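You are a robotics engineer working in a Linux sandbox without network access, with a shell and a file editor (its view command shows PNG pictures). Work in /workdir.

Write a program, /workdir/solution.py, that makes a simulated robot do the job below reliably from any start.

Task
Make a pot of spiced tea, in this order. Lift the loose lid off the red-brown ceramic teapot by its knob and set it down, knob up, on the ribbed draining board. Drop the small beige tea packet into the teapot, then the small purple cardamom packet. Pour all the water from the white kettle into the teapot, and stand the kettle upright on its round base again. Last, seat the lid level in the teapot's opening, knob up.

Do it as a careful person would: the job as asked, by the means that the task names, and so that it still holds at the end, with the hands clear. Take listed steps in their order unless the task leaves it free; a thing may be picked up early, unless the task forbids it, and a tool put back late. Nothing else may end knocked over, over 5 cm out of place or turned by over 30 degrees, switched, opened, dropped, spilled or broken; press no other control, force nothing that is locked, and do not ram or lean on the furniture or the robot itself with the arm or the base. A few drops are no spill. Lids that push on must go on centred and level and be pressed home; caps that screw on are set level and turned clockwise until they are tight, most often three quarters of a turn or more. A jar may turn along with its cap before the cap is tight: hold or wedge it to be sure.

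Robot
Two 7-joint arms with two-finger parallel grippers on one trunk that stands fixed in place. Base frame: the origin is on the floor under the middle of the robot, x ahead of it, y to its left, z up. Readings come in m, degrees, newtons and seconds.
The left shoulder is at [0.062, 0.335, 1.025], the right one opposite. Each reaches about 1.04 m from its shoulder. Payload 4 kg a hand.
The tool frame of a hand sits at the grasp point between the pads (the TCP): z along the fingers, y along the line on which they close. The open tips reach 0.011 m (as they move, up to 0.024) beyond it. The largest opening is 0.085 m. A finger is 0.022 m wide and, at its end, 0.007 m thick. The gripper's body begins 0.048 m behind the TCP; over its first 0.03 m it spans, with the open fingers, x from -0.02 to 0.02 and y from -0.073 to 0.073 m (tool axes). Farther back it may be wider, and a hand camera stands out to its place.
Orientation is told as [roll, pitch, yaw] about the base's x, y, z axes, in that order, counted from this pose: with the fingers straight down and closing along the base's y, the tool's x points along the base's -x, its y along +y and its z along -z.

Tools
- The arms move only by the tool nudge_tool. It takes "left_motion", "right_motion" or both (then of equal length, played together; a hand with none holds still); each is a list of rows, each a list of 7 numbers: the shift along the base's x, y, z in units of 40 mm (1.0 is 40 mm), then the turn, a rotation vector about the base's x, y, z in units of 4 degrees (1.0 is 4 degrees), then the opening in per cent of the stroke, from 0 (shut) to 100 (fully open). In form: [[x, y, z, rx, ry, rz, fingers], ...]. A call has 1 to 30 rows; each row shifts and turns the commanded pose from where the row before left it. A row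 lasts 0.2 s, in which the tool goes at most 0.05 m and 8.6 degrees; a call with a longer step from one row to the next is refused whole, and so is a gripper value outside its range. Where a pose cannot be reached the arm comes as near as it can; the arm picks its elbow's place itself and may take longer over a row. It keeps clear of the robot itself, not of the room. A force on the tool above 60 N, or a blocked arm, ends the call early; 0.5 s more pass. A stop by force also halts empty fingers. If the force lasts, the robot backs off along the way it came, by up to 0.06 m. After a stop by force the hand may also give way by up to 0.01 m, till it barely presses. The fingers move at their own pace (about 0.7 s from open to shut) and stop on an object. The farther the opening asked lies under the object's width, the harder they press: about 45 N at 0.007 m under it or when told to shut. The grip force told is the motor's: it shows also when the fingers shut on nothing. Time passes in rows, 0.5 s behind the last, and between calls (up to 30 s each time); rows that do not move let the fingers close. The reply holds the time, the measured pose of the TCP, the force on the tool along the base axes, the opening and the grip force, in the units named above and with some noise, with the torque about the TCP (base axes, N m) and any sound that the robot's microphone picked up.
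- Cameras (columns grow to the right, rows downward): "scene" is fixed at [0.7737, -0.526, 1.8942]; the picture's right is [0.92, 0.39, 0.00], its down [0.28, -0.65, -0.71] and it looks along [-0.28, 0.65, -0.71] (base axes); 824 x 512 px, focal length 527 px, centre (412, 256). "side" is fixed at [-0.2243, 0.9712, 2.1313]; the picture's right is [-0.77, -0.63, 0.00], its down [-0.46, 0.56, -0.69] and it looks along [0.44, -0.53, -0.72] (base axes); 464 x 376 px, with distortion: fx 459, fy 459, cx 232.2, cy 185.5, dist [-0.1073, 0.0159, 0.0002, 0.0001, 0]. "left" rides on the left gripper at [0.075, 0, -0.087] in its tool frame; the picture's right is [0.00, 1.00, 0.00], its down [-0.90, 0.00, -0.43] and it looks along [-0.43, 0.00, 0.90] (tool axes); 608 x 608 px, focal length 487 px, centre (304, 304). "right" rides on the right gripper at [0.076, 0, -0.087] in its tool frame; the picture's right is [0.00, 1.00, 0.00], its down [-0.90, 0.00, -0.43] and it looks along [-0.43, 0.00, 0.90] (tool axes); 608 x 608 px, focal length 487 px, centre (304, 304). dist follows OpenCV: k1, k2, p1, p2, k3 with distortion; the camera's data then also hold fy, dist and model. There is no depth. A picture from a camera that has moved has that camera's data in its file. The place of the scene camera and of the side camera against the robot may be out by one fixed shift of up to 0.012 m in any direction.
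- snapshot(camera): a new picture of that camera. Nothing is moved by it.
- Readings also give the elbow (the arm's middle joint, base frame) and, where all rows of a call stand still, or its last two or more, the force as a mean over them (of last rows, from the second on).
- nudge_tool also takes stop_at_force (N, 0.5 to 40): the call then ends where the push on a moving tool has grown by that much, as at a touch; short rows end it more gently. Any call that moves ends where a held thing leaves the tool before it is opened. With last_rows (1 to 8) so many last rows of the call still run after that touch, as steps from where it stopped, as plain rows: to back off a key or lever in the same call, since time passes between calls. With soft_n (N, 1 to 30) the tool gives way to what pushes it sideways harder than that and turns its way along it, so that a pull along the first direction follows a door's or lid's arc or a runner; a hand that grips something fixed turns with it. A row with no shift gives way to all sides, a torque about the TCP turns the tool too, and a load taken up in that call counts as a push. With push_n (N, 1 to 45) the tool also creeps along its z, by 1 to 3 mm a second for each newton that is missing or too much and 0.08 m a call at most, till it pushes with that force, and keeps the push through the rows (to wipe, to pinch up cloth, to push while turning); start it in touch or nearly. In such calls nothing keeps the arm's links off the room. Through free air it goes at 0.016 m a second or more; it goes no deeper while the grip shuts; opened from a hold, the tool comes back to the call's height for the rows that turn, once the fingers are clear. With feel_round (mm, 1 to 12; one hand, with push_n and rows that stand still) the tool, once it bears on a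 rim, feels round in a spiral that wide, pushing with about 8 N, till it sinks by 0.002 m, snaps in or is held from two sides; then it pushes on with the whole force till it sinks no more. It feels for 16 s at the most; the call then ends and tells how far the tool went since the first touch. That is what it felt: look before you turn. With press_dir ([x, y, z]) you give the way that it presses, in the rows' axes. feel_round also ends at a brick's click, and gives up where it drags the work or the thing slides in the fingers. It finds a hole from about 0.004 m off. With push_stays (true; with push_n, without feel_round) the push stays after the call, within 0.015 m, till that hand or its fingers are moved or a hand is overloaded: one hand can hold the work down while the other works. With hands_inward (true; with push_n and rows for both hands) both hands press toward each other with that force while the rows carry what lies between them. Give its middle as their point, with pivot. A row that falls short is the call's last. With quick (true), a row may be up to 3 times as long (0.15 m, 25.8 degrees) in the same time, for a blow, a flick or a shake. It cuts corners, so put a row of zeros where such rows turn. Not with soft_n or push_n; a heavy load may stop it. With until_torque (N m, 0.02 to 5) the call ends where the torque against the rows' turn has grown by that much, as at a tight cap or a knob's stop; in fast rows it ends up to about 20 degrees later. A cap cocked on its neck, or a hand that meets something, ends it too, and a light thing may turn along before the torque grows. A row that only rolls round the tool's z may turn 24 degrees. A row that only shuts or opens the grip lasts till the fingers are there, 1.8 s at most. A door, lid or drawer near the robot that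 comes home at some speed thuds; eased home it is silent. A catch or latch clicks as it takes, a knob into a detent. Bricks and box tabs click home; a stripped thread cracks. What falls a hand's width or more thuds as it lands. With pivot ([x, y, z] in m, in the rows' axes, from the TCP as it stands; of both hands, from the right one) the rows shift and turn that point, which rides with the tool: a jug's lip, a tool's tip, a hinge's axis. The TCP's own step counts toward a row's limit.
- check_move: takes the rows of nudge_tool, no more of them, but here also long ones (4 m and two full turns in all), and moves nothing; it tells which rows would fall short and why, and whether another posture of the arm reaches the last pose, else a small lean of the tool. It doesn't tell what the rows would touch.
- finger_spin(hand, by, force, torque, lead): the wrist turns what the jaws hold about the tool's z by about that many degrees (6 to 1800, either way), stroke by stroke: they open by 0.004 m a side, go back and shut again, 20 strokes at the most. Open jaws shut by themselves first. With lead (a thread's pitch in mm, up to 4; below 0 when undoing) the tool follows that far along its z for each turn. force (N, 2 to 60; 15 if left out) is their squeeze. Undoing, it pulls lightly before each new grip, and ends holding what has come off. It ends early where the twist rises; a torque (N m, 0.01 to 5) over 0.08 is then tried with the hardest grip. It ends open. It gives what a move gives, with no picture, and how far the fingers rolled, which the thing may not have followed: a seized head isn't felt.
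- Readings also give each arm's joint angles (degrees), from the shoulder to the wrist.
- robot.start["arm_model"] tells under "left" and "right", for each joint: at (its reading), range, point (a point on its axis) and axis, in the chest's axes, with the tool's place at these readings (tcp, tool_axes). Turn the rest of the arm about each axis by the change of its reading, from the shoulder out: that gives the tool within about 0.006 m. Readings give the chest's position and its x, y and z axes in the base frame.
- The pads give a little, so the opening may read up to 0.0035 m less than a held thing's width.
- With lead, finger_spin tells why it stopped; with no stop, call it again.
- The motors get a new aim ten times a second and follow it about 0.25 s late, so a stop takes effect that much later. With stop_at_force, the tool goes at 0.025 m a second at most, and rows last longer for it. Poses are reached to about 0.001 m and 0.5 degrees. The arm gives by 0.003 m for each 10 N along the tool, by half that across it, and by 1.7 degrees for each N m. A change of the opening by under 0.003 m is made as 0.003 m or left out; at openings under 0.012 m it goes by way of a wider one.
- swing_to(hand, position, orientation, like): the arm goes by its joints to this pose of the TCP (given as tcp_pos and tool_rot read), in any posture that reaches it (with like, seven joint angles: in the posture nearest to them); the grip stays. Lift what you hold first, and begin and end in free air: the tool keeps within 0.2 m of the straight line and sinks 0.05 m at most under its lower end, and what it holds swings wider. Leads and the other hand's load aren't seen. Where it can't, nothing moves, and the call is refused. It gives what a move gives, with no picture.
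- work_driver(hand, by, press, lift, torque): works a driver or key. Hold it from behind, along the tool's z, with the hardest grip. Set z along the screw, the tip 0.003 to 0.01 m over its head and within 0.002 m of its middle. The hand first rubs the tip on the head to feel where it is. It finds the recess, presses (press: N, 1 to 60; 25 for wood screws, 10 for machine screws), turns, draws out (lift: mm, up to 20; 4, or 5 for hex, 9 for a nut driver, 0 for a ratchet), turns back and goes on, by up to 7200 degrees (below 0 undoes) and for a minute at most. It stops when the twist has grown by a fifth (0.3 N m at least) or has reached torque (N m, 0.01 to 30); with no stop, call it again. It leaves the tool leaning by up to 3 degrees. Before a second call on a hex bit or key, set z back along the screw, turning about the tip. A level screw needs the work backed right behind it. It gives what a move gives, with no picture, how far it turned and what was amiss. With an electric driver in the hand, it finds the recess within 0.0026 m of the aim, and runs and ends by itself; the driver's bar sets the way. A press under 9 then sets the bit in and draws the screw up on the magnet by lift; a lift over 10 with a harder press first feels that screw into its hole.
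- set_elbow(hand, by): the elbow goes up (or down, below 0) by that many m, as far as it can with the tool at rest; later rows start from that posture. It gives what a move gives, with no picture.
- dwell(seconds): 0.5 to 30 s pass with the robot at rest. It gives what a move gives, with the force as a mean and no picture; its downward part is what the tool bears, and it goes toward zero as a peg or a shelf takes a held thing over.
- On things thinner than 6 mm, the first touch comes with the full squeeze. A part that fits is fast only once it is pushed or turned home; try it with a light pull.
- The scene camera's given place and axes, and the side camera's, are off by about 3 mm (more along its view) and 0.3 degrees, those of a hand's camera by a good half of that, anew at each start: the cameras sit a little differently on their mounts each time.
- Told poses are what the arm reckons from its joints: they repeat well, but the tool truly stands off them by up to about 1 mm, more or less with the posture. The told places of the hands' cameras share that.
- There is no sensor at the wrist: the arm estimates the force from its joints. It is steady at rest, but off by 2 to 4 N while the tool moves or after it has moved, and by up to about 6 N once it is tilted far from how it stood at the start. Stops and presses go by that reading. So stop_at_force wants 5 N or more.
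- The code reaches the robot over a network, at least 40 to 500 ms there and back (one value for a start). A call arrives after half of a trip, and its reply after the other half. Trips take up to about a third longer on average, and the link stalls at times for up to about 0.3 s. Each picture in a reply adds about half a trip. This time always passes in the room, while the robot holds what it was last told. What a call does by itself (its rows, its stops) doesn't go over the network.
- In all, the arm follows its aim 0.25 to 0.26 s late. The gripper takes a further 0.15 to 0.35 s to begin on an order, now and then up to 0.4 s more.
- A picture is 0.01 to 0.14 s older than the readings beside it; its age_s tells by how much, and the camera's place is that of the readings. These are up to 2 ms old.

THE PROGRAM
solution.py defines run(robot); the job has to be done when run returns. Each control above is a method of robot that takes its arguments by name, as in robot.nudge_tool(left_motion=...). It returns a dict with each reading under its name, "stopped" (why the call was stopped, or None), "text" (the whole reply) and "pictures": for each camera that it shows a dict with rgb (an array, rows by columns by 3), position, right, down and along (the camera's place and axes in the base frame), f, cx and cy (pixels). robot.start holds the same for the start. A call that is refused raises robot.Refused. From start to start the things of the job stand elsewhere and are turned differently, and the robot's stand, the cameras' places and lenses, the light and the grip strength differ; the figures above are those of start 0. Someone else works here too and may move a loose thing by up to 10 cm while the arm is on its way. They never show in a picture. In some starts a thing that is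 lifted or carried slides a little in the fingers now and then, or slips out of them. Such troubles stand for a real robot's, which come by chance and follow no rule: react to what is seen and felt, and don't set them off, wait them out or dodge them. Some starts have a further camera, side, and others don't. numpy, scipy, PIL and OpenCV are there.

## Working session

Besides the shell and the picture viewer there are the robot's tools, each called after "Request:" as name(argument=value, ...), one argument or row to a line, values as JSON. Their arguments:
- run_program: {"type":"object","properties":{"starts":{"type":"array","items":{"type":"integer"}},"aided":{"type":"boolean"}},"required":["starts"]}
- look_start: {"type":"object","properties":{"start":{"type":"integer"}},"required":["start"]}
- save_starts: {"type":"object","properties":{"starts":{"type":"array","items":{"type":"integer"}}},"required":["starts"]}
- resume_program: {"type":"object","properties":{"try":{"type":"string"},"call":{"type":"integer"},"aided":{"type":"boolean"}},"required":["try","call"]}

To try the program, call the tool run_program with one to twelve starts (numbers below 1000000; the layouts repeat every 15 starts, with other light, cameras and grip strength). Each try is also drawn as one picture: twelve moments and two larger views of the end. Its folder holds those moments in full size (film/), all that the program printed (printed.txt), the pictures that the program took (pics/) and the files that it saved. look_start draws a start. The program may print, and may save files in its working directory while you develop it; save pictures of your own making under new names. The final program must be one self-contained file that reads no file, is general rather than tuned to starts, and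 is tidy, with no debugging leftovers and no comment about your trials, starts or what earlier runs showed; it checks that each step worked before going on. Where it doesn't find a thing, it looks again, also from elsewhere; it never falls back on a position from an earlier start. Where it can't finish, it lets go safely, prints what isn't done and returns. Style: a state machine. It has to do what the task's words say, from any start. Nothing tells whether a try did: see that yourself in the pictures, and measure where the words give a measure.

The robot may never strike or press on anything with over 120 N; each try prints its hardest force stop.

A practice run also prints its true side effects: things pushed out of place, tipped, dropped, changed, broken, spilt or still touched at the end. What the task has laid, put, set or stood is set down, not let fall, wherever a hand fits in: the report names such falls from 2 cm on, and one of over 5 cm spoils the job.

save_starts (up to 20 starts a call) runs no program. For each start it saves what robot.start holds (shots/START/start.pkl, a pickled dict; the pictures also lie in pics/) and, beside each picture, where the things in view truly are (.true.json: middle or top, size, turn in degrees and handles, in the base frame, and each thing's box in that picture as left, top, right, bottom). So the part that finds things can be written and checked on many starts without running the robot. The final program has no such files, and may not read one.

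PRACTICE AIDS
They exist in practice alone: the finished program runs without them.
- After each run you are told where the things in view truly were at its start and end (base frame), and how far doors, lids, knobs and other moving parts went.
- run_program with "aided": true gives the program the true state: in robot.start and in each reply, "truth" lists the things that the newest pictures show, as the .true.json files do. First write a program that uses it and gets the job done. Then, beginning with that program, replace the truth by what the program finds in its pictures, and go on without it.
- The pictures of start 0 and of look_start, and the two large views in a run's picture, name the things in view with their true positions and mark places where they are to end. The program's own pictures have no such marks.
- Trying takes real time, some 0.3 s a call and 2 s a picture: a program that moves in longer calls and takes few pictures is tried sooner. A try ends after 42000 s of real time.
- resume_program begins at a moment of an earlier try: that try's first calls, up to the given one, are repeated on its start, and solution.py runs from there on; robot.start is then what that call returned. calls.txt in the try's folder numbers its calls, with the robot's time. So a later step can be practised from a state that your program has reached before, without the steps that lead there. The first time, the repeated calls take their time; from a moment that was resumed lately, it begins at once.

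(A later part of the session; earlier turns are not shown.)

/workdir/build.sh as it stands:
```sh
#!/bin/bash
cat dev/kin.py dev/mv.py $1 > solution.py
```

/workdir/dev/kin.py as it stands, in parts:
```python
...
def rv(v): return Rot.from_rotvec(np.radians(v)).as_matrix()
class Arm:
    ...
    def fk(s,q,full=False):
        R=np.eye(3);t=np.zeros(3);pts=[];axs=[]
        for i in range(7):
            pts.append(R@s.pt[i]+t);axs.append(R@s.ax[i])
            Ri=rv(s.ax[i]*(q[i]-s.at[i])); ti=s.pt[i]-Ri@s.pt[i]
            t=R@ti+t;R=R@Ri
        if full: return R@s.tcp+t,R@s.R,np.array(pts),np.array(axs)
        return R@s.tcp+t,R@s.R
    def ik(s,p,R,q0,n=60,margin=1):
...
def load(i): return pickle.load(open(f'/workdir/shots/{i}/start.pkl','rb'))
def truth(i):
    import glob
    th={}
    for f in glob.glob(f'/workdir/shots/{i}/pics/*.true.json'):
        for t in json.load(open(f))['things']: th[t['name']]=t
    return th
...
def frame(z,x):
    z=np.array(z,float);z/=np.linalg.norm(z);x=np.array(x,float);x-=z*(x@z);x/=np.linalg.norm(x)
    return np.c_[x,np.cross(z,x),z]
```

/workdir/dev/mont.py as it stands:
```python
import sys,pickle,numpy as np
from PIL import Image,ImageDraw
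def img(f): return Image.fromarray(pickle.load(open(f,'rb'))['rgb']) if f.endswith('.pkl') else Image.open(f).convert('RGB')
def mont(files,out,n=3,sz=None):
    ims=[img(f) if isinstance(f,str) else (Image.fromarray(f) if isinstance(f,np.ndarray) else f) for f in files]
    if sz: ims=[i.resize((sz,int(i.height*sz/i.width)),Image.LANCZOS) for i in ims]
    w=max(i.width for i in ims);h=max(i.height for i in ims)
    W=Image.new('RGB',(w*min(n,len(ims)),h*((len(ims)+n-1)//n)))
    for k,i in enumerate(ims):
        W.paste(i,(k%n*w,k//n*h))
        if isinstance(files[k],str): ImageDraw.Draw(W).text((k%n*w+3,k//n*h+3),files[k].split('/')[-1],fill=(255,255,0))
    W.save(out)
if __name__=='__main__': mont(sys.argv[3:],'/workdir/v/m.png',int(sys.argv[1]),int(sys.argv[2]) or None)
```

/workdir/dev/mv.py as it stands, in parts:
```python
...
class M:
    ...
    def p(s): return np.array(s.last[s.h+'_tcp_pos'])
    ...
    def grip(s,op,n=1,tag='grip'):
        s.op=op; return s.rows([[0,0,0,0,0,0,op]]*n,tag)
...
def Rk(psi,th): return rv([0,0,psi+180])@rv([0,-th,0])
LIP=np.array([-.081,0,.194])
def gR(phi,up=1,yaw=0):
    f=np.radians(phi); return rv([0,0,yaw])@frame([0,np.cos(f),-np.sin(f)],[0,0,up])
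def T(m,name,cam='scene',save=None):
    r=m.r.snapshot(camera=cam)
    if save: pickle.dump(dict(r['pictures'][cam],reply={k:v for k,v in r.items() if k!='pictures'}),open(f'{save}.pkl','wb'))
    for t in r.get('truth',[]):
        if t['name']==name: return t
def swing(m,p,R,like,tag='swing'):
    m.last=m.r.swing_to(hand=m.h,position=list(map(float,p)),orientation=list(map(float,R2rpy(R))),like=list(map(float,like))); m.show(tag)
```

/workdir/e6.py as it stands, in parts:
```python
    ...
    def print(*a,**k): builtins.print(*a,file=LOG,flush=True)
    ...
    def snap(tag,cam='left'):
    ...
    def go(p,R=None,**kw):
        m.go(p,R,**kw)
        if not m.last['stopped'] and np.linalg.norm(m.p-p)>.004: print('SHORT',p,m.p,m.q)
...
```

View /workdir/v/m.png

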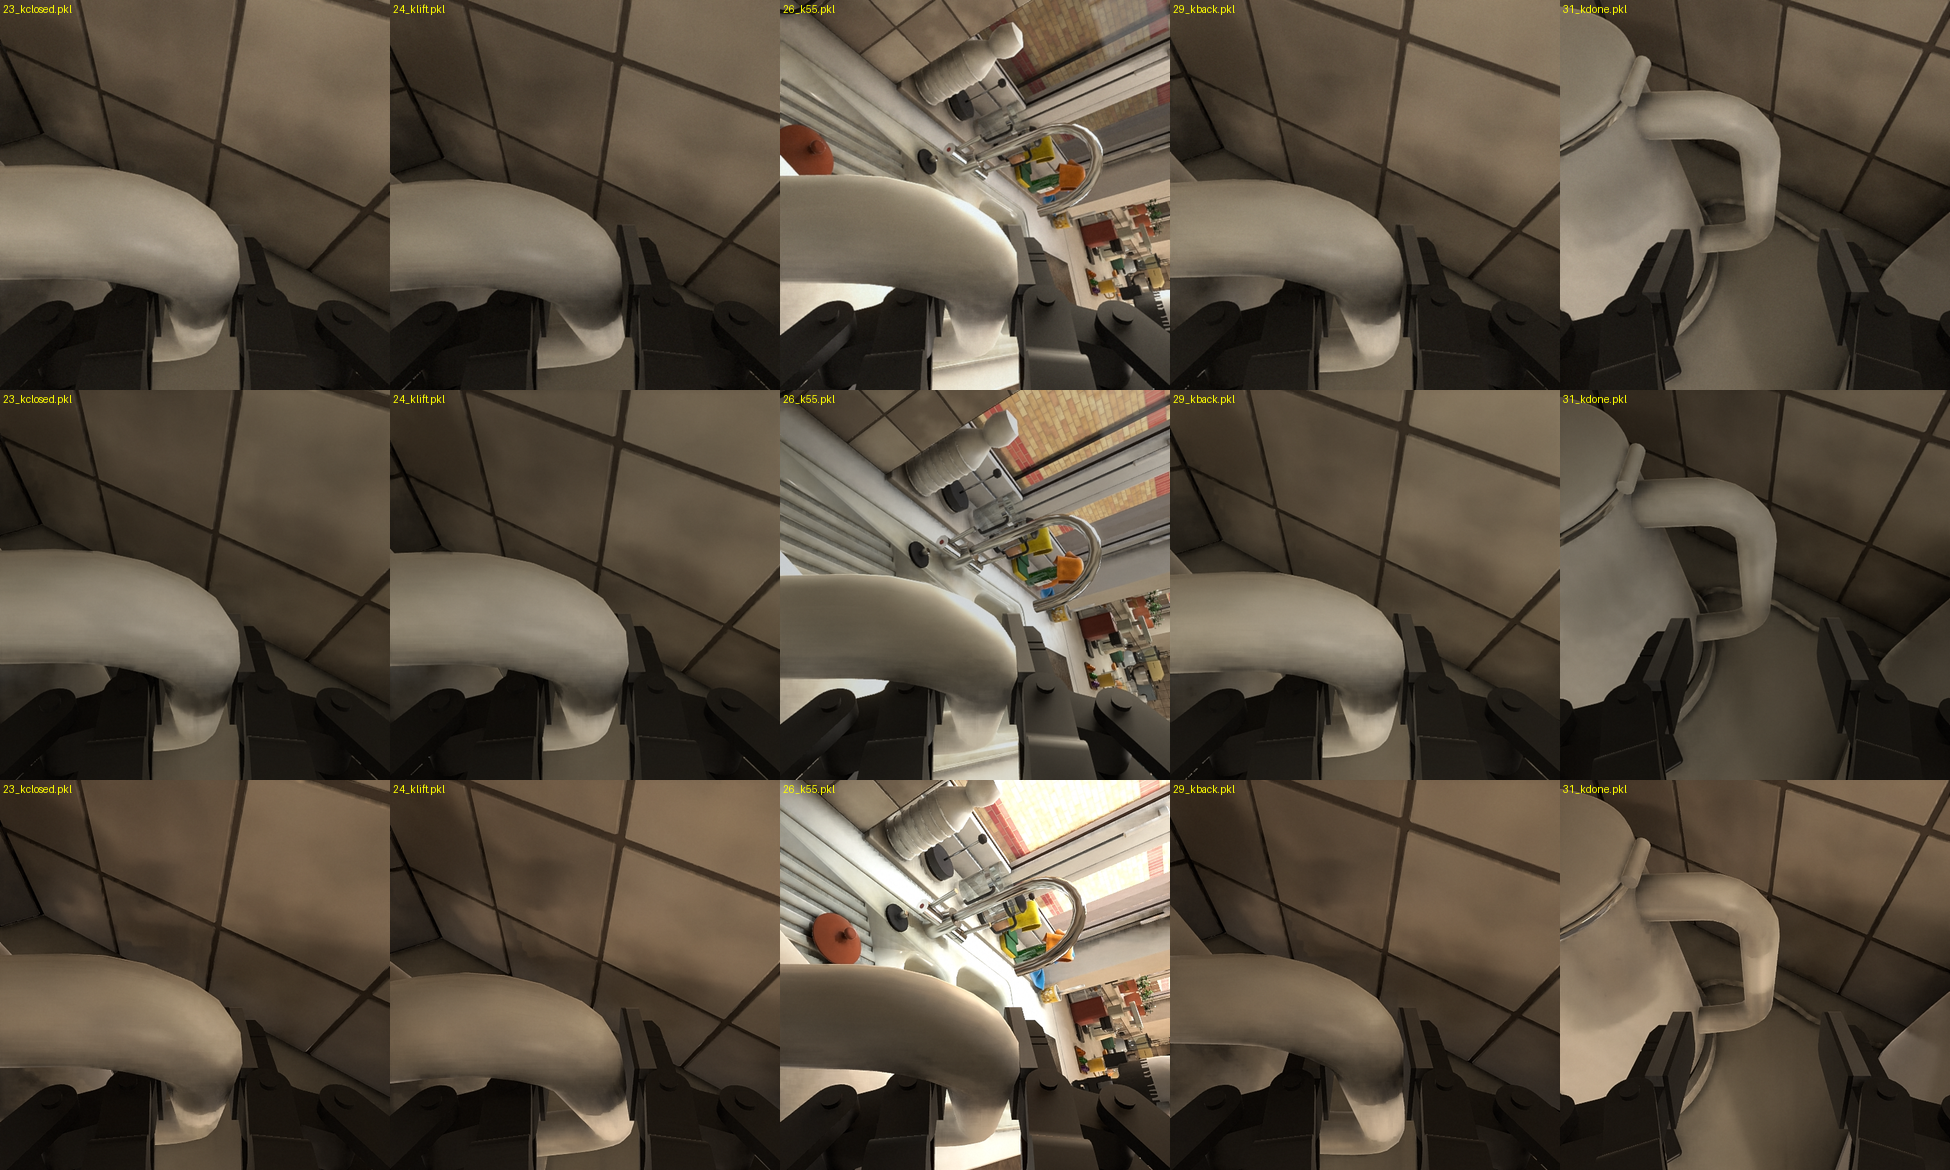

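```bash
cd /workdir && cat > t8.py <<'E'
import sys; sys.path.insert(0,'dev')
from kin import *
exec(open('dev/mv.py').read())
A=Arm(load(0));S=np.array([.062,.335,1.025]);n=np.array([.548,.836,0])
def hd(az): a=np.radians(az); return np.array([np.cos(a),np.sin(a),0])
V={'p30':(np.array([.123,0,.135]),rv([0,-3,0])@gR(30)),'p45':(np.array([.123,0,.125]),rv([0,-3,0])@gR(45)),'p55':(np.array([.124,0,.115]),rv([0,-3,0])@gR(55)),
 'top+':(np.array([.084,0,.182]),frame([0,np.cos(.17),-np.sin(.17)],[1,0,0])),'top-':(np.array([.084,0,.182]),frame([0,np.cos(.17),-np.sin(.17)],[-1,0,0]))}
for name,(G,g) in V.items():
  for psi in (50,70,90):
    out=[]
    for i in (0,3,7,9,11):
        t=truth(i);o=np.array(t['draining board']['top'])-[.5,.085,.918];tp=np.array([*t['teapot lid']['centre'][:2],1.029]);O=np.array([.674,.651,.926])+o
        P=[(O,Rk(120,0)),(O+[-.1,-.08,.14],Rk(120,0))]
        for th,h,b in ((15,.23,.04),(30,.17,.03),(45,.115,.02),(60,.068,.015),(70,.035,.008),(80,.012,.008),(95,.003,.008),(108,.003,.008)):
            R=Rk(psi,th);P.append((tp+[0,0,h]-b*hd(psi)-R@LIP,R))
        q=np.array([-36,19,-39,107,95,33,-101 if name[0]=='p' else (-11 if name=='top+' else 100)]);ds=[];cl=[];es=[];q6=[];q7=[]
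        for oo,R in P:
            q,e=A.ik(oo+R@G,R@g,q,n=200);_,_,pts,_=A.fk(q,True);w=oo+R@G-(R@g)[:,2]*.309
            ds.append(np.linalg.norm(w-S));es.append(e);q6.append(q[5]);q7.append(q[6])
            seg=np.array([pts[3]+(w-pts[3])*s for s in np.linspace(0,1,6)])-o
            cl.append(min(np.hypot(max(0,.768-p@n),max(0,1.34-p[2])) for p in seg))
        out.append('d%.2f-%.2f c%.2f q6<%3.0f%s'%(min(ds),max(ds),min(cl),np.abs(q6).max(),' ' if max(es)<1e-3 else '!'))
    print(name,psi,' | '.join(out))
E
python3 t8.py
```

```text
p30 50 d0.42-0.52 c0.11 q6< 90  | d0.38-0.48 c0.15 q6< 76  | d0.36-0.57 c0.17 q6< 71  | d0.35-0.53 c0.19 q6< 73  | d0.43-0.58 c0.11 q6< 72 
p30 70 d0.37-0.48 c0.16 q6< 63  | d0.32-0.48 c0.19 q6< 47  | d0.31-0.57 c0.19 q6< 51  | d0.29-0.53 c0.19 q6< 41  | d0.39-0.58 c0.16 q6<115 
p30 90 d0.32-0.48 c0.19 q6< 34  | d0.27-0.48 c0.19 q6< 38  | d0.25-0.57 c0.19 q6< 51! | d0.24-0.53 c0.19 q6<116! | d0.35-0.58 c0.19 q6< 45 
p45 50 d0.46-0.55 c0.06 q6<116  | d0.42-0.55 c0.12 q6<116  | d0.41-0.63 c0.12 q6< 65  | d0.40-0.59 c0.12 q6< 67  | d0.48-0.64 c0.07 q6< 90 
p45 70 d0.42-0.55 c0.12 q6<116  | d0.37-0.55 c0.12 q6<111  | d0.36-0.63 c0.12 q6<114  | d0.34-0.59 c0.12 q6<109  | d0.45-0.64 c0.12 q6< 61 
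p45 90 d0.37-0.55 c0.12 q6<114  | d0.31-0.55 c0.12 q6< 95  | d0.30-0.63 c0.12 q6<114  | d0.28-0.59 c0.12 q6< 87  | d0.41-0.64 c0.12 q6< 61 
p55 50 d0.48-0.59 c0.05 q6< 98  | d0.44-0.59 c0.08 q6< 82  | d0.44-0.68 c0.08 q6< 75  | d0.42-0.64 c0.08 q6< 75  | d0.50-0.68 c0.05 q6<101 
p55 70 d0.45-0.59 c0.08 q6< 74  | d0.40-0.59 c0.08 q6< 71  | d0.39-0.68 c0.08 q6< 75  | d0.37-0.64 c0.08 q6< 69  | d0.49-0.68 c0.08 q6< 74 
p55 90 d0.40-0.59 c0.08 q6<115  | d0.34-0.59 c0.08 q6<106  | d0.33-0.68 c0.08 q6<112  | d0.31-0.64 c0.08 q6<115  | d0.45-0.68 c0.08 q6< 74 
top+ 50 d0.38-0.47 c0.16 q6< 63  | d0.33-0.42 c0.19 q6< 53  | d0.30-0.51 c0.21 q6< 50  | d0.30-0.47 c0.22 q6< 48  | d0.39-0.52 c0.16 q6< 59 
top+ 70 d0.31-0.42 c0.21 q6< 51  | d0.26-0.42 c0.21 q6< 51  | d0.24-0.51 c0.22 q6<115! | d0.23-0.47 c0.22 q6< 48! | d0.33-0.52 c0.21 q6< 46 
top+ 90 d0.25-0.42 c0.21 q6< 62  | d0.20-0.42 c0.21 q6<115! | d0.19-0.51 c0.22 q6<115! | d0.18-0.47 c0.22 q6<113! | d0.28-0.52 c0.23 q6< 46 
top- 50 d0.38-0.47 c0.16 q6< 63  | d0.33-0.42 c0.19 q6< 55  | d0.30-0.51 c0.21 q6< 46  | d0.30-0.47 c0.23 q6< 45  | d0.39-0.52 c0.16 q6< 59 
top- 70 d0.31-0.42 c0.21 q6< 47  | d0.26-0.42 c0.22 q6< 47  | d0.24-0.51 c0.22 q6<116! | d0.23-0.47 c0.23 q6< 45! | d0.33-0.52 c0.21 q6< 42 
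top- 90 d0.25-0.42 c0.22 q6< 62  | d0.20-0.42 c0.22 q6<115! | d0.19-0.51 c0.22 q6<115! | d0.18-0.47 c0.23 q6<114! | d0.28-0.52 c0.23 q6< 42 
```

```bash
cd /workdir && cat > e7.py <<'E'
UP=np.array([0,0,1.])
def run(robot):
    import builtins
    LOG=open('log.txt','w')
    def print(*a,**k): builtins.print(*a,file=LOG,flush=True)
    m=M(robot);m.show=lambda tag='':(m.last['stopped'] and print('   stop',tag,m.last['stopped'][:60]))
    TR={t['name']:t for t in robot.start['truth']}
    def K():
        for cam in('left','side','scene'):
            if cam in robot.start['pictures']:
                t=T(m,'kettle',cam)
                if t: return t
    t=TR['kettle'];KL=[-36,19,-39,107,95,33,-101]
    m.grip(60);swing(m,np.array([.45,.4,1.25]),Rk(120,0)@gR(35),KL)
    V={'p45':(np.array([.1235,0,.125]),rv([0,-3,0])@gR(45),0),'p53':(np.array([.124,0,.115]),rv([0,-3,0])@gR(53),-.001),'p30':(np.array([.123,0,.135]),rv([0,-3,0])@gR(30),.004),
       'p45lo':(np.array([.1245,0,.105]),rv([0,-3,0])@gR(45),0),'top':(np.array([.085,0,.182]),frame([0,np.cos(.2),-np.sin(.2)],[1,0,0]),.003)}
    for name,(G,g,dz) in V.items():
        K0=Rk(t['yaw']+180,0);O=np.array(t['centre'])-K0@[.032,0,.098];R=K0@g;Gc=G+g[:,2]*dz;p=O+K0@Gc
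        m.go(p-R[:,2]*.11,R,op=55);F0=np.array(m.last['left_contact_force']);m.go(p,R,v=.02,tag='in');print(name,'F in',np.array(m.last['left_contact_force'])-F0)
        m.grip(0,1);m.snap('left',name+'_c');t1=K();print('  closed w',m.last['left_width'],m.last['left_grip_force'],'shift',np.array(t1['centre'])-t['centre'],t1['yaw'])
        m.go(p+UP*.04,R,v=.01)
        for k in range(2):
            t1=K();Rr=m.R@g.T;print('  lifted w',m.last['left_width'],'err',(np.array(t1['centre'])-(m.p-Rr@Gc+Rr@[.032,0,.098]))@Rr,'tilt',t1['tilt'],'T',np.linalg.norm(m.last['left_wrist_torque']).round(2))
            if k==0:
                m.go(p+UP*.08,R,v=.025);m.go(p+UP*.04,R,v=.025);m.last=robot.dwell(seconds=3)
        m.snap('left',name+'_l')
        m.go(p+UP*.02,R,v=.01);m.go(p-UP*.006,R,v=.003,stop_at_force=15,tag='set');m.grip(55,1);m.go(m.p-R[:,2]*.11,R,v=.02);t=K();print('  down',t['centre'],t['yaw'],t['tilt'])
E
./build.sh e7.py
```

```text
(no output)
```

Request:
run_program(
  starts=[24,22],
  aided=true,
)

```text
start 24: the program ran to its end; ended at 137 s after 87 calls; force stops 0; side effects: none; picture: runs/010_start24/film.png
truly, at the start (base frame, m): teapot lid middle [0.379, 0.361, 1.039], turned -8.0 degrees; draining board top [0.55, 0.085, 0.918], turned 0.0 degrees; assam packet middle [0.486, 0.129, 0.925], turned -50.0 degrees; teapot middle [0.375, 0.361, 0.969], turned -8.0 degrees; cardamom packet middle [0.429, -0.004, 0.925], turned -23.0 degrees; kettle middle [0.74, 0.623, 1.024], turned -60.0 degrees; tap spout middle [0.686, -0.211, 1.179], turned to 0.0 degrees (shut 0.0, open 72.0); cold tap middle [0.763, -0.285, 0.966], turned to 0.0 degrees (shut 0.0, open 80.0)
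truly, at the end (base frame, m): teapot lid middle [0.379, 0.361, 1.039], turned -8.0 degrees; draining board top [0.55, 0.085, 0.918], turned 0.0 degrees; assam packet middle [0.486, 0.129, 0.925], turned -50.0 degrees; teapot middle [0.375, 0.361, 0.969], turned -8.0 degrees; cardamom packet middle [0.429, -0.004, 0.925], turned -23.0 degrees; kettle middle [0.742, 0.621, 1.024], turned -68.0 degrees; kettle lid middle [0.732, 0.647, 1.125], turned to -0.0 degrees (shut 0.0, open 82.0); kettle switch middle [0.661, 0.562, 0.948], turned to 0.0 degrees (shut 0.0, open 14.0); toaster lever middle [0.755, 0.339, 1.032], slid to -0.0 (shut 0.0, open 0.068); toaster middle [0.755, 0.367, 0.995], turned 0.0 degrees; corner socket second switch middle [0.882, 0.53, 1.241], turned to 20.0 degrees (shut 0.0, open 20.0); kettle base middle [0.724, 0.651, 0.921], turned -60.0 degrees; corner socket third switch middle [0.882, 0.462, 1.241], turned to 20.0 degrees (shut 0.0, open 20.0); corner socket first switch middle [0.882, 0.598, 1.241], turned to 20.0 degrees (shut 0.0, open 20.0); kettle cord middle [0.852, 0.386, 0.971]; toaster cancel button middle [0.725, 0.305, 0.944], slid to -0.0 (shut 0.0, open 0.002)
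truly, parts that move: tap spout turns from 0 (shut) to 72 (open) degrees: 0 at the start, 0 to 0 on the way, 0 at the end; cold tap turns from 0 (shut) to 80 (open) degrees: 0 at the start, 0 to 0 on the way, 0 at the end; toaster lever slides from 0 (shut) to 68 (open) mm: -0 at the start, -0 to -0 on the way, -0 at the end; kettle lid turns from 0 (shut) to 82 (open) degrees: -0 at the start, -0 to -0 on the way, -0 at the end; kettle switch turns from 0 (shut) to 14 (open) degrees: 0 at the start, 0 to 0 on the way, 0 at the end; toaster cancel button slides from 0 (shut) to 2 (open) mm: -0 at the start, -0 to -0 on the way, -0 at the end; corner socket third switch turns from 0 (shut) to 20 (open) degrees: 20 at the start, 20 to 20 on the way, 20 at the end; drainer socket first switch turns from 0 (shut) to 20 (open) degrees: 20 at the start, 20 to 20 on the way, 20 at the end

start 22: the program ran to its end; ended at 136 s after 87 calls; force stops 1, the hardest at 71 N; side effects: kettle is still touched; picture: runs/010_start22/film.png
truly, at the start (base frame, m): teapot lid middle [0.423, 0.358, 1.039], turned 86.0 degrees; draining board top [0.6, 0.035, 0.918], turned 0.0 degrees; assam packet middle [0.541, 0.11, 0.925], turned -43.0 degrees; teapot middle [0.423, 0.354, 0.969], turned 86.0 degrees; cardamom packet middle [0.418, 0.093, 0.925], turned -98.0 degrees; kettle middle [0.79, 0.573, 1.024], turned -60.0 degrees; tap spout middle [0.736, -0.261, 1.179], turned to 0.0 degrees (shut 0.0, open 72.0); gas hob front left knob middle [0.334, 0.615, 0.93], turned to 0.0 degrees (shut 0.0, open 160.0)
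truly, at the end (base frame, m): teapot lid middle [0.423, 0.358, 1.039], turned 86.0 degrees; draining board top [0.6, 0.035, 0.918], turned 0.0 degrees; assam packet middle [0.541, 0.11, 0.925], turned -43.0 degrees; teapot middle [0.423, 0.354, 0.969], turned 86.0 degrees; cardamom packet middle [0.418, 0.093, 0.925], turned -98.0 degrees; kettle middle [0.833, 0.455, 1.024], turned -136.0 degrees; kettle lid middle [0.866, 0.464, 1.123], turned to -0.0 degrees (shut 0.0, open 82.0); toaster lever middle [0.805, 0.289, 1.032], slid to -0.0 (shut 0.0, open 0.068); toaster middle [0.805, 0.317, 0.995], turned 0.0 degrees; corner socket third switch middle [0.932, 0.412, 1.241], turned to 20.0 degrees (shut 0.0, open 20.0); corner socket second switch middle [0.932, 0.48, 1.241], turned to 20.0 degrees (shut 0.0, open 20.0); kettle cord middle [0.902, 0.336, 0.97]; corner socket first switch middle [0.932, 0.548, 1.241], turned to 20.0 degrees (shut 0.0, open 20.0); kettle plug middle [0.921, 0.239, 1.2], turned -90.0 degrees; toaster cancel button middle [0.775, 0.255, 0.944], slid to -0.0 (shut 0.0, open 0.002); toaster browning dial middle [0.835, 0.252, 0.944], turned to 100.0 degrees (shut 0.0, open 250.0)
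truly, parts that move: tap spout turns from 0 (shut) to 72 (open) degrees: 0 at the start, 0 to 0 on the way, 0 at the end; gas hob front left knob turns from 0 (shut) to 160 (open) degrees: 0 at the start, 0 to 0 on the way, 0 at the end; kettle lid turns from 0 (shut) to 82 (open) degrees: -0 at the start, -0 to -0 on the way, -0 at the end; kettle switch turns from 0 (shut) to 14 (open) degrees: 0 at the start, 0 to 0 on the way, 0 at the end; toaster lever slides from 0 (shut) to 68 (open) mm: -0 at the start, -0 to -0 on the way, -0 at the end; corner socket second switch turns from 0 (shut) to 20 (open) degrees: 20 at the start, 20 to 20 on the way, 20 at the end; corner socket third switch turns from 0 (shut) to 20 (open) degrees: 20 at the start, 20 to 20 on the way, 20 at the end; corner socket first switch turns from 0 (shut) to 20 (open) degrees: 20 at the start, 20 to 20 on the way, 20 at the end
```

```bash
cd /workdir; cat runs/010_start2*/log.txt | cut -c1-150; python3 dev/mont.py 5 390 runs/010_start24/{p45,p53,p30,p45lo,top}_c.pkl runs/010_start24/{p45,p53,p30,p45lo,top}_l.pkl
```

```text
p45 F in [ 0.3  0.8 -1.2]
  closed w 0.0229 33.5 shift [0.    0.001 0.   ] -60.0
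  lifted w 0.0232 err [-0.0005  0.0006 -0.0023] tilt 0 T 0.99
  lifted w 0.0232 err [-0.0004  0.0007 -0.0013] tilt 1 T 0.88
  down [0.789, 0.574, 1.024] -60.0 0
p53 F in [-0.2  0.3  1.2]
  closed w 0.0229 33.4 shift [0. 0. 0.] -60.0
  lifted w 0.0245 err [ 0.0015  0.0073 -0.0355] tilt 1 T 0.47
   stop  stopped in row 2 (left hand): the held thing left the tool; 
  lifted w 0.0 err [ 0.0331  0.0515 -0.0325] tilt 0 T 0.34
  down [0.846, 0.579, 1.031] -39.0 0
p30 F in [-30.3 -11.7   5. ]
  closed w 0.0229 33.9 shift [-0.005 -0.001  0.   ] -36.0
  lifted w 0.0229 err [ 0.0003 -0.0006 -0.0033] tilt 2 T 0.9
   stop  stopped in row 4 (left hand): the arm was blocked (hand on s
   stop  stopped in row 2 (left hand): the arm was blocked (hand on s
  lifted w 0.0229 err [ 0.0002 -0.0002 -0.0035] tilt 0 T 0.63
  down [0.839, 0.52, 1.049] -63.0 16
   stop in stopped in row 6 (left hand): the force on the tool passed i
p45lo F in [-1.8  0.7  1.5]
  closed w 0.0259 21.8 shift [ 0.035 -0.041 -0.027] -62.0
  lifted w 0.0 err [ 0.0355  0.0241 -0.0617] tilt 13 T 0.35
  lifted w 0.0 err [ 0.0388  0.0262 -0.0668] tilt 13 T 0.3
  down [0.877, 0.501, 1.021] -75.0 13
top F in [-1.2 -1.5 -0.9]
  closed w 0.0373 31.9 shift [0.002 0.    0.002] -74.0
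   stop  stopped in row 3 (left hand): the held thing left the tool; 
  lifted w 0.0248 err [0.0071 0.0032 0.003 ] tilt 7 T 0.46
  lifted w 0.0292 err [ 0.0189 -0.0057 -0.0023] tilt 15 T 0.63
  down [0.833, 0.455, 1.024] -136.0 9
p45 F in [-1.7  0.1 -0.1]
  closed w 0.0229 26.5 shift [0. 0. 0.] -60.0
  lifted w 0.0264 err [ 0.0039 -0.004  -0.0096] tilt 6 T 1.26
  lifted w 0.0273 err [ 0.0046 -0.0044 -0.0133] tilt 8 T 1.11
  down [0.74, 0.621, 1.024] -60.0 0
p53 F in [1.8 0.2 0.7]
  closed w 0.0229 27.1 shift [0.001 0.    0.   ] -60.0
  lifted w 0.0235 err [ 0.0011  0.0001 -0.0008] tilt 1 T 1.34
  lifted w 0.0264 err [ 0.0027 -0.0055 -0.0132] tilt 5 T 1.0
   stop set stopped in row 9 (left hand): the force on the tool changed 
  down [0.74, 0.619, 1.024] -60.0 0
p30 F in [-0.1 -0.6  1.8]
  closed w 0.0224 26.5 shift [ 0.    -0.001  0.   ] -60.0
  lifted w 0.0273 err [ 0.0103 -0.0033 -0.0211] tilt 10 T 1.12
  lifted w 0.0273 err [ 0.01   -0.0039 -0.0212] tilt 10 T 0.95
   stop set stopped in row 10 (left hand): the force on the tool changed
  down [0.743, 0.621, 1.024] -62.0 0
p45lo F in [0.  1.7 0.8]
  closed w 0.0229 26.7 shift [0. 0. 0.] -62.0
  lifted w 0.0273 err [ 0.0022 -0.0038 -0.0128] tilt 8 T 1.18
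  lifted w 0.0288 err [ 0.004  -0.0035 -0.0234] tilt 11 T 1.07
   stop set stopped in row 10 (left hand): the force on the tool changed
  down [0.743, 0.621, 1.024] -63.0 0
top F in [ 1.6 -1.4  0.4]
  closed w 0.0249 27.3 shift [0.001 0.001 0.   ] -64.0
  lifted w 0.0249 err [ 0.0005 -0.0005  0.0013] tilt 8 T 0.83
  lifted w 0.0255 err [ 0.003   0.0042 -0.0014] tilt 7 T 0.81
  down [0.742, 0.621, 1.024] -68.0 0
```

View /workdir/v/m.png

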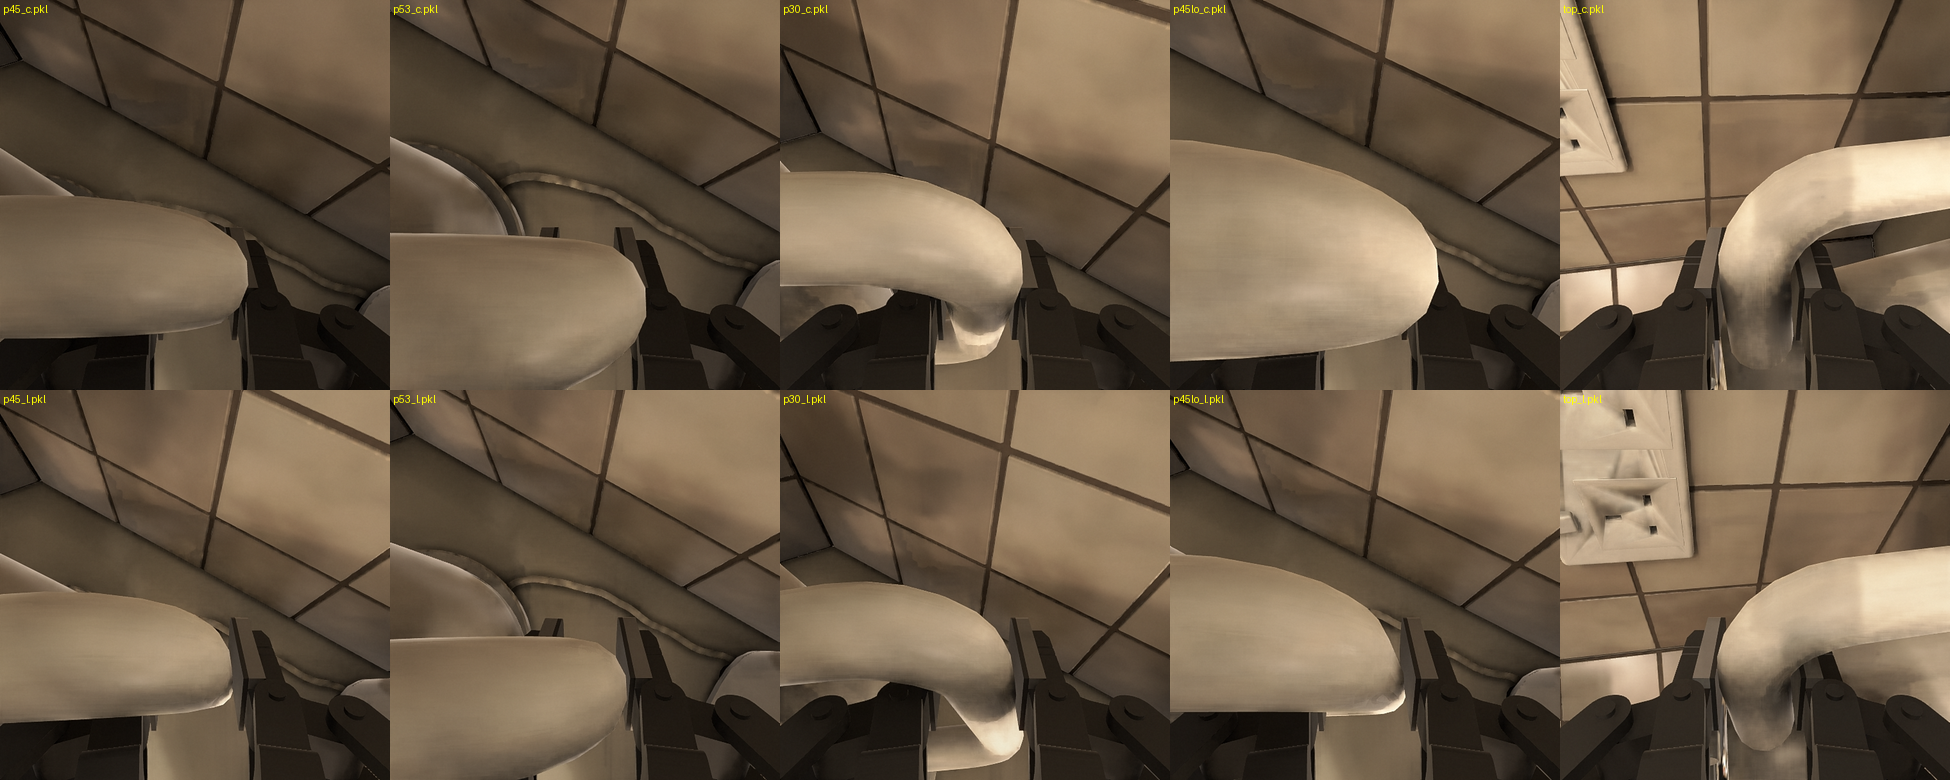

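```bash
cd /workdir; cat > t9.py <<'E'
import sys,glob; sys.path.insert(0,'dev')
from kin import *
np.set_printoptions(precision=1,suppress=True)
for d in sorted(glob.glob('runs/009*')):
    s=d[-2:]+' ';n=0
    for f in sorted(glob.glob(d+'/*.pkl')):
        tag=f.split('_')[-1][:-4]
        if tag=='pkheld': n+=1
        name={'lidheld':'teapot lid','lidheld2':'teapot lid','mouth2':'teapot lid'}.get(tag) or (tag in('pkheld','mouth','predrop') and ('assam packet','cardamom packet')[n-1])
        if name:
            c=pickle.load(open(f,'rb'));s+=f"{tag[:4]}{((np.array(c['truth'][name]['centre'])-c['p'])@c['R']*1000).round().astype(int)}"
    print(s)
c=pickle.load(open(f,'rb'));print(c['truth']['toaster'],c['truth']['kettle base'],c['truth'].keys())
E
python3 t9.py; cat runs/010_start22/calls.txt | sed -n 17,30p
```

```text
20 lidh[ 0  0 30]pkhe[ 7  0 21]mout[ 6 -1 21]pred[ 6  0 21]pkhe[ 6  0 22]mout[ 5 -1 24]pred[ 5  0 24]lidh[-1 -2 30]mout[-1  0 30]
21 lidh[-1 -1 30]
22 lidh[ 0  0 29]pkhe[ 6 -1 23]mout[ 5  0 23]pred[ 5  1 23]pkhe[ 6  0 23]mout[ 3  1 26]pred[ 4  0 25]
23 lidh[ 0  0 31]pkhe[ 6  0 24]mout[ 3  0 29]pred[ 4  0 29]pkhe[ 6  1 23]mout[ 6 -1 25]pred[ 8 -1 24]lidh[-1  0 30]mout[ 0  0 28]
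24 lidh[ 0  0 33]pkhe[ 6  0 24]mout[ 6  0 24]pred[ 6  0 24]pkhe[ 6  0 23]mout[ 6  0 23]pred[ 6  0 23]lidh[-1  0 29]mout[ 1  0 32]
25 lidh[ 1  0 30]
26 lidh[ 0  1 30]
27 lidh[ 0 -1 29]pkhe[ 8  0 22]mout[ 7  0 22]pred[ 7  0 23]pkhe[ 6  0 22]mout[ 6  0 21]pred[ 6  0 22]lidh[-1  0 28]mout[-1  0 29]
{'name': 'toaster', 'centre': [0.805, 0.367, 0.995], 'size': [0.245, 0.12, 0.17], 'yaw': 0.0, 'tilt': 0, 'foot_top_z': [0.91, 1.081]} {'name': 'kettle base', 'top': [0.774, 0.651, 0.927], 'size': [0.02, 0.02], 'yaw': 0.0} dict_keys(['teapot lid', 'draining board', 'assam packet', 'teapot', 'cardamom packet', 'kettle', 'tap spout', 'gas hob front left knob', 'kettle switch', 'toaster lever', 'kettle lid', 'toaster', 'gas hob back left knob', 'corner cupboard drawer', 'salt pot', 'kettle base', 'sink plug', 'hot tap', 'toaster cord', 'toaster browning dial', 'cold tap', 'ribbed flask', 'toaster plug', 'drainer socket second switch', 'toaster cancel button', 'kettle plug', 'drainer socket first switch', 'kettle cord', 'oven temperature dial', 'corner socket second switch', 'corner socket first switch', 'sugar caddy lid', 'coffee caddy lid', 'sugar caddy'])
17 31.9 s nudge_tool
18 34.0 s nudge_tool
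19 34.2 s snapshot
20 36.2 s nudge_tool
21 38.1 s nudge_tool
22 39.6 s nudge_tool
23 39.8 s snapshot
24 40.1 s snapshot
25 41.8 s nudge_tool
26 42.0 s snapshot
27 43.5 s nudge_tool
28 44.8 s nudge_tool
29 48.5 s dwell
30 48.8 s snapshot
```

```bash
cd /workdir && cat > e8.py <<'E'
UP=np.array([0,0,1.])
def run(robot):
    import builtins
    LOG=open('log.txt','w')
    def print(*a,**k): builtins.print(*a,file=LOG,flush=True)
    m=M(robot);m.show=lambda tag='':(m.last['stopped'] and print('   stop',tag,m.last['stopped'][:80]))
    TR={t['name']:t for t in robot.start['truth']}
    def K():
        for cam in('left','side','scene'):
            if cam in robot.start['pictures']:
                t=T(m,'kettle',cam)
                if t: return t
    t=TR['kettle'];KL=[-36,19,-39,107,95,33,-101]
    m.grip(60);swing(m,np.array([.45,.4,1.25]),Rk(120,0)@gR(35),KL)
    for k in range(6):
        ph=(22,22,30)[k%3];G,g,dz=np.array([.1227,0,.142]),rv([0,-3,0])@gR(ph),.005
        K0=Rk(t['yaw']+180,0);O=np.array(t['centre'])-K0@[.032,0,.098];R=K0@g;Gc=G+g[:,2]*dz;p=O+K0@Gc
        m.go(p-R[:,2]*.10,R,op=55);F0=np.array(m.last['left_contact_force']);m.go(p,R,v=.02,tag='in');print(ph,'F in',np.array(m.last['left_contact_force'])-F0)
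        m.grip(0,1)
        def rep(tag):
            t1=K();Rr=m.R@g.T;o=m.p-Rr@Gc
            print('  ',tag,m.last['time_s'],'w',m.last['left_width'],'handle',((np.array(t1['handles'][0])-o)@Rr*1000).round(),'centre',((np.array(t1['centre'])-o)@Rr*1000).round(),'tilt',t1['tilt'],t1['yaw'])
            return m.last['left_width']>.02 and not m.last['stopped']
        rep('closed')
        for z in (.04,.08,.04,.08,.03):
            m.go(p+UP*z,R,v=.01)
            if not rep(z): return
        m.go(p-UP*.006,R,v=.003,stop_at_force=15,tag='set');m.grip(55,1);m.go(m.p-R[:,2]*.10,R,v=.02);t=K();print('  down',t['centre'],t['yaw'],t['tilt'])
E
./build.sh e8.py
```

```text
(no output)
```

Request:
run_program(
  starts=[22,23,24],
  aided=true,
)

```text
start 22: the program ran to its end; ended at 164 s after 110 calls; force stops 0; side effects: none; picture: runs/011_start22/film.png
truly, at the start (base frame, m): teapot lid middle [0.423, 0.358, 1.039], turned 86.0 degrees; draining board top [0.6, 0.035, 0.918], turned 0.0 degrees; assam packet middle [0.541, 0.11, 0.925], turned -43.0 degrees; teapot middle [0.423, 0.354, 0.969], turned 86.0 degrees; cardamom packet middle [0.418, 0.093, 0.925], turned -98.0 degrees; kettle middle [0.79, 0.573, 1.024], turned -60.0 degrees; tap spout middle [0.736, -0.261, 1.179], turned to 0.0 degrees (shut 0.0, open 72.0); gas hob front left knob middle [0.334, 0.615, 0.93], turned to 0.0 degrees (shut 0.0, open 160.0)
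truly, at the end (base frame, m): teapot lid middle [0.423, 0.358, 1.039], turned 86.0 degrees; draining board top [0.6, 0.035, 0.918], turned 0.0 degrees; assam packet middle [0.541, 0.11, 0.925], turned -43.0 degrees; teapot middle [0.423, 0.354, 0.969], turned 86.0 degrees; cardamom packet middle [0.418, 0.093, 0.925], turned -98.0 degrees; kettle middle [0.788, 0.572, 1.024], turned -56.0 degrees; kettle lid middle [0.773, 0.596, 1.125], turned to -0.0 degrees (shut 0.0, open 82.0); kettle switch middle [0.722, 0.498, 0.948], turned to 0.0 degrees (shut 0.0, open 14.0); toaster lever middle [0.805, 0.289, 1.032], slid to -0.0 (shut 0.0, open 0.068); toaster middle [0.805, 0.317, 0.995], turned 0.0 degrees; corner socket second switch middle [0.932, 0.48, 1.241], turned to 20.0 degrees (shut 0.0, open 20.0); corner socket third switch middle [0.932, 0.412, 1.241], turned to 20.0 degrees (shut 0.0, open 20.0); kettle cord middle [0.902, 0.336, 0.971]; corner socket first switch middle [0.932, 0.548, 1.241], turned to 20.0 degrees (shut 0.0, open 20.0); kettle base middle [0.774, 0.601, 0.921], turned -60.0 degrees; toaster cancel button middle [0.775, 0.255, 0.944], slid to -0.0 (shut 0.0, open 0.002)
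truly, parts that move: tap spout turns from 0 (shut) to 72 (open) degrees: 0 at the start, 0 to 0 on the way, 0 at the end; gas hob front left knob turns from 0 (shut) to 160 (open) degrees: 0 at the start, 0 to 0 on the way, 0 at the end; kettle lid turns from 0 (shut) to 82 (open) degrees: -0 at the start, -0 to -0 on the way, -0 at the end; kettle switch turns from 0 (shut) to 14 (open) degrees: 0 at the start, 0 to 0 on the way, 0 at the end; toaster lever slides from 0 (shut) to 68 (open) mm: -0 at the start, -0 to -0 on the way, -0 at the end; corner socket second switch turns from 0 (shut) to 20 (open) degrees: 20 at the start, 20 to 20 on the way, 20 at the end; corner socket third switch turns from 0 (shut) to 20 (open) degrees: 20 at the start, 20 to 20 on the way, 20 at the end; corner socket first switch turns from 0 (shut) to 20 (open) degrees: 20 at the start, 20 to 20 on the way, 20 at the end

start 23: the program ran to its end; ended at 163 s after 110 calls; force stops 0; side effects: none; picture: runs/011_start23/film.png
truly, at the start (base frame, m): teapot lid middle [0.466, 0.417, 1.039], turned -79.0 degrees; draining board top [0.6, 0.085, 0.918], turned 0.0 degrees; assam packet middle [0.461, 0.098, 0.925], turned 131.0 degrees; teapot middle [0.465, 0.421, 0.969], turned -79.0 degrees; cardamom packet middle [0.637, 0.113, 0.925], turned -102.0 degrees; kettle middle [0.79, 0.623, 1.024], turned -60.0 degrees; tap spout middle [0.736, -0.211, 1.179], turned to 0.0 degrees (shut 0.0, open 72.0)
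truly, at the end (base frame, m): teapot lid middle [0.466, 0.417, 1.039], turned -79.0 degrees; draining board top [0.6, 0.085, 0.918], turned 0.0 degrees; assam packet middle [0.461, 0.098, 0.925], turned 131.0 degrees; teapot middle [0.465, 0.421, 0.969], turned -79.0 degrees; cardamom packet middle [0.637, 0.113, 0.925], turned -102.0 degrees; kettle middle [0.797, 0.603, 1.03], turned -58.0 degrees; kettle lid middle [0.781, 0.633, 1.129], turned to -0.0 degrees (shut 0.0, open 82.0); kettle switch middle [0.729, 0.527, 0.957], turned to 0.0 degrees (shut 0.0, open 14.0); toaster lever middle [0.805, 0.339, 1.032], slid to -0.0 (shut 0.0, open 0.068); toaster middle [0.805, 0.367, 0.995], turned 0.0 degrees; corner socket third switch middle [0.932, 0.462, 1.241], turned to 20.0 degrees (shut 0.0, open 20.0); kettle cord middle [0.902, 0.386, 0.971]; toaster browning dial middle [0.835, 0.302, 0.944], turned to 100.0 degrees (shut 0.0, open 250.0); kettle base middle [0.774, 0.651, 0.921], turned -60.0 degrees; kettle plug middle [0.921, 0.289, 1.2], turned -90.0 degrees; drainer socket first switch middle [0.932, 0.289, 1.241], turned to 20.0 degrees (shut 0.0, open 20.0)
truly, parts that move: tap spout turns from 0 (shut) to 72 (open) degrees: 0 at the start, 0 to 0 on the way, 0 at the end; toaster lever slides from 0 (shut) to 68 (open) mm: -0 at the start, -0 to -0 on the way, -0 at the end; kettle lid turns from 0 (shut) to 82 (open) degrees: -0 at the start, -0 to -0 on the way, -0 at the end; gas hob front left knob turns from 0 (shut) to 160 (open) degrees: 0 at the start, 0 to 0 on the way, 0 at the end; kettle switch turns from 0 (shut) to 14 (open) degrees: 0 at the start, 0 to 0 on the way, 0 at the end; corner socket third switch turns from 0 (shut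) to 20 (open) degrees: 20 at the start, 20 to 20 on the way, 20 at the end; toaster browning dial turns from 0 (shut) to 250 (open) degrees: 100 at the start, 100 to 100 on the way, 100 at the end; drainer socket first switch turns from 0 (shut) to 20 (open) degrees: 20 at the start, 20 to 20 on the way, 20 at the end

start 24: the program ran to its end; ended at 165 s after 110 calls; force stops 0; side effects: none; picture: runs/011_start24/film.png
truly, at the start (base frame, m): teapot lid middle [0.379, 0.361, 1.039], turned -8.0 degrees; draining board top [0.55, 0.085, 0.918], turned 0.0 degrees; assam packet middle [0.486, 0.129, 0.925], turned -50.0 degrees; teapot middle [0.375, 0.361, 0.969], turned -8.0 degrees; cardamom packet middle [0.429, -0.004, 0.925], turned -23.0 degrees; kettle middle [0.74, 0.623, 1.024], turned -60.0 degrees; tap spout middle [0.686, -0.211, 1.179], turned to 0.0 degrees (shut 0.0, open 72.0); cold tap middle [0.763, -0.285, 0.966], turned to 0.0 degrees (shut 0.0, open 80.0)
truly, at the end (base frame, m): teapot lid middle [0.379, 0.361, 1.039], turned -8.0 degrees; draining board top [0.55, 0.085, 0.918], turned 0.0 degrees; assam packet middle [0.486, 0.129, 0.925], turned -50.0 degrees; teapot middle [0.375, 0.361, 0.969], turned -8.0 degrees; cardamom packet middle [0.429, -0.004, 0.925], turned -23.0 degrees; kettle middle [0.741, 0.622, 1.024], turned -58.0 degrees; kettle lid middle [0.726, 0.646, 1.125], turned to -0.0 degrees (shut 0.0, open 82.0); kettle switch middle [0.672, 0.55, 0.948], turned to 0.0 degrees (shut 0.0, open 14.0); toaster lever middle [0.755, 0.339, 1.032], slid to -0.0 (shut 0.0, open 0.068); toaster middle [0.755, 0.367, 0.995], turned 0.0 degrees; corner socket second switch middle [0.882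, 0.53, 1.241], turned to 20.0 degrees (shut 0.0, open 20.0); corner socket third switch middle [0.882, 0.462, 1.241], turned to 20.0 degrees (shut 0.0, open 20.0); kettle cord middle [0.852, 0.386, 0.971]; corner socket first switch middle [0.882, 0.598, 1.241], turned to 20.0 degrees (shut 0.0, open 20.0); kettle base middle [0.725, 0.651, 0.921], turned -60.0 degrees; toaster cancel button middle [0.725, 0.305, 0.944], slid to -0.0 (shut 0.0, open 0.002)
truly, parts that move: tap spout turns from 0 (shut) to 72 (open) degrees: 0 at the start, 0 to 0 on the way, 0 at the end; cold tap turns from 0 (shut) to 80 (open) degrees: 0 at the start, 0 to 0 on the way, 0 at the end; toaster lever slides from 0 (shut) to 68 (open) mm: -0 at the start, -0 to -0 on the way, -0 at the end; kettle lid turns from 0 (shut) to 82 (open) degrees: -0 at the start, -0 to -0 on the way, -0 at the end; kettle switch turns from 0 (shut) to 14 (open) degrees: 0 at the start, 0 to 0 on the way, 0 at the end; toaster cancel button slides from 0 (shut) to 2 (open) mm: -0 at the start, -0 to -0 on the way, -0 at the end; corner socket third switch turns from 0 (shut) to 20 (open) degrees: 20 at the start, 20 to 20 on the way, 20 at the end; drainer socket first switch turns from 0 (shut) to 20 (open) degrees: 20 at the start, 20 to 20 on the way, 20 at the end
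```

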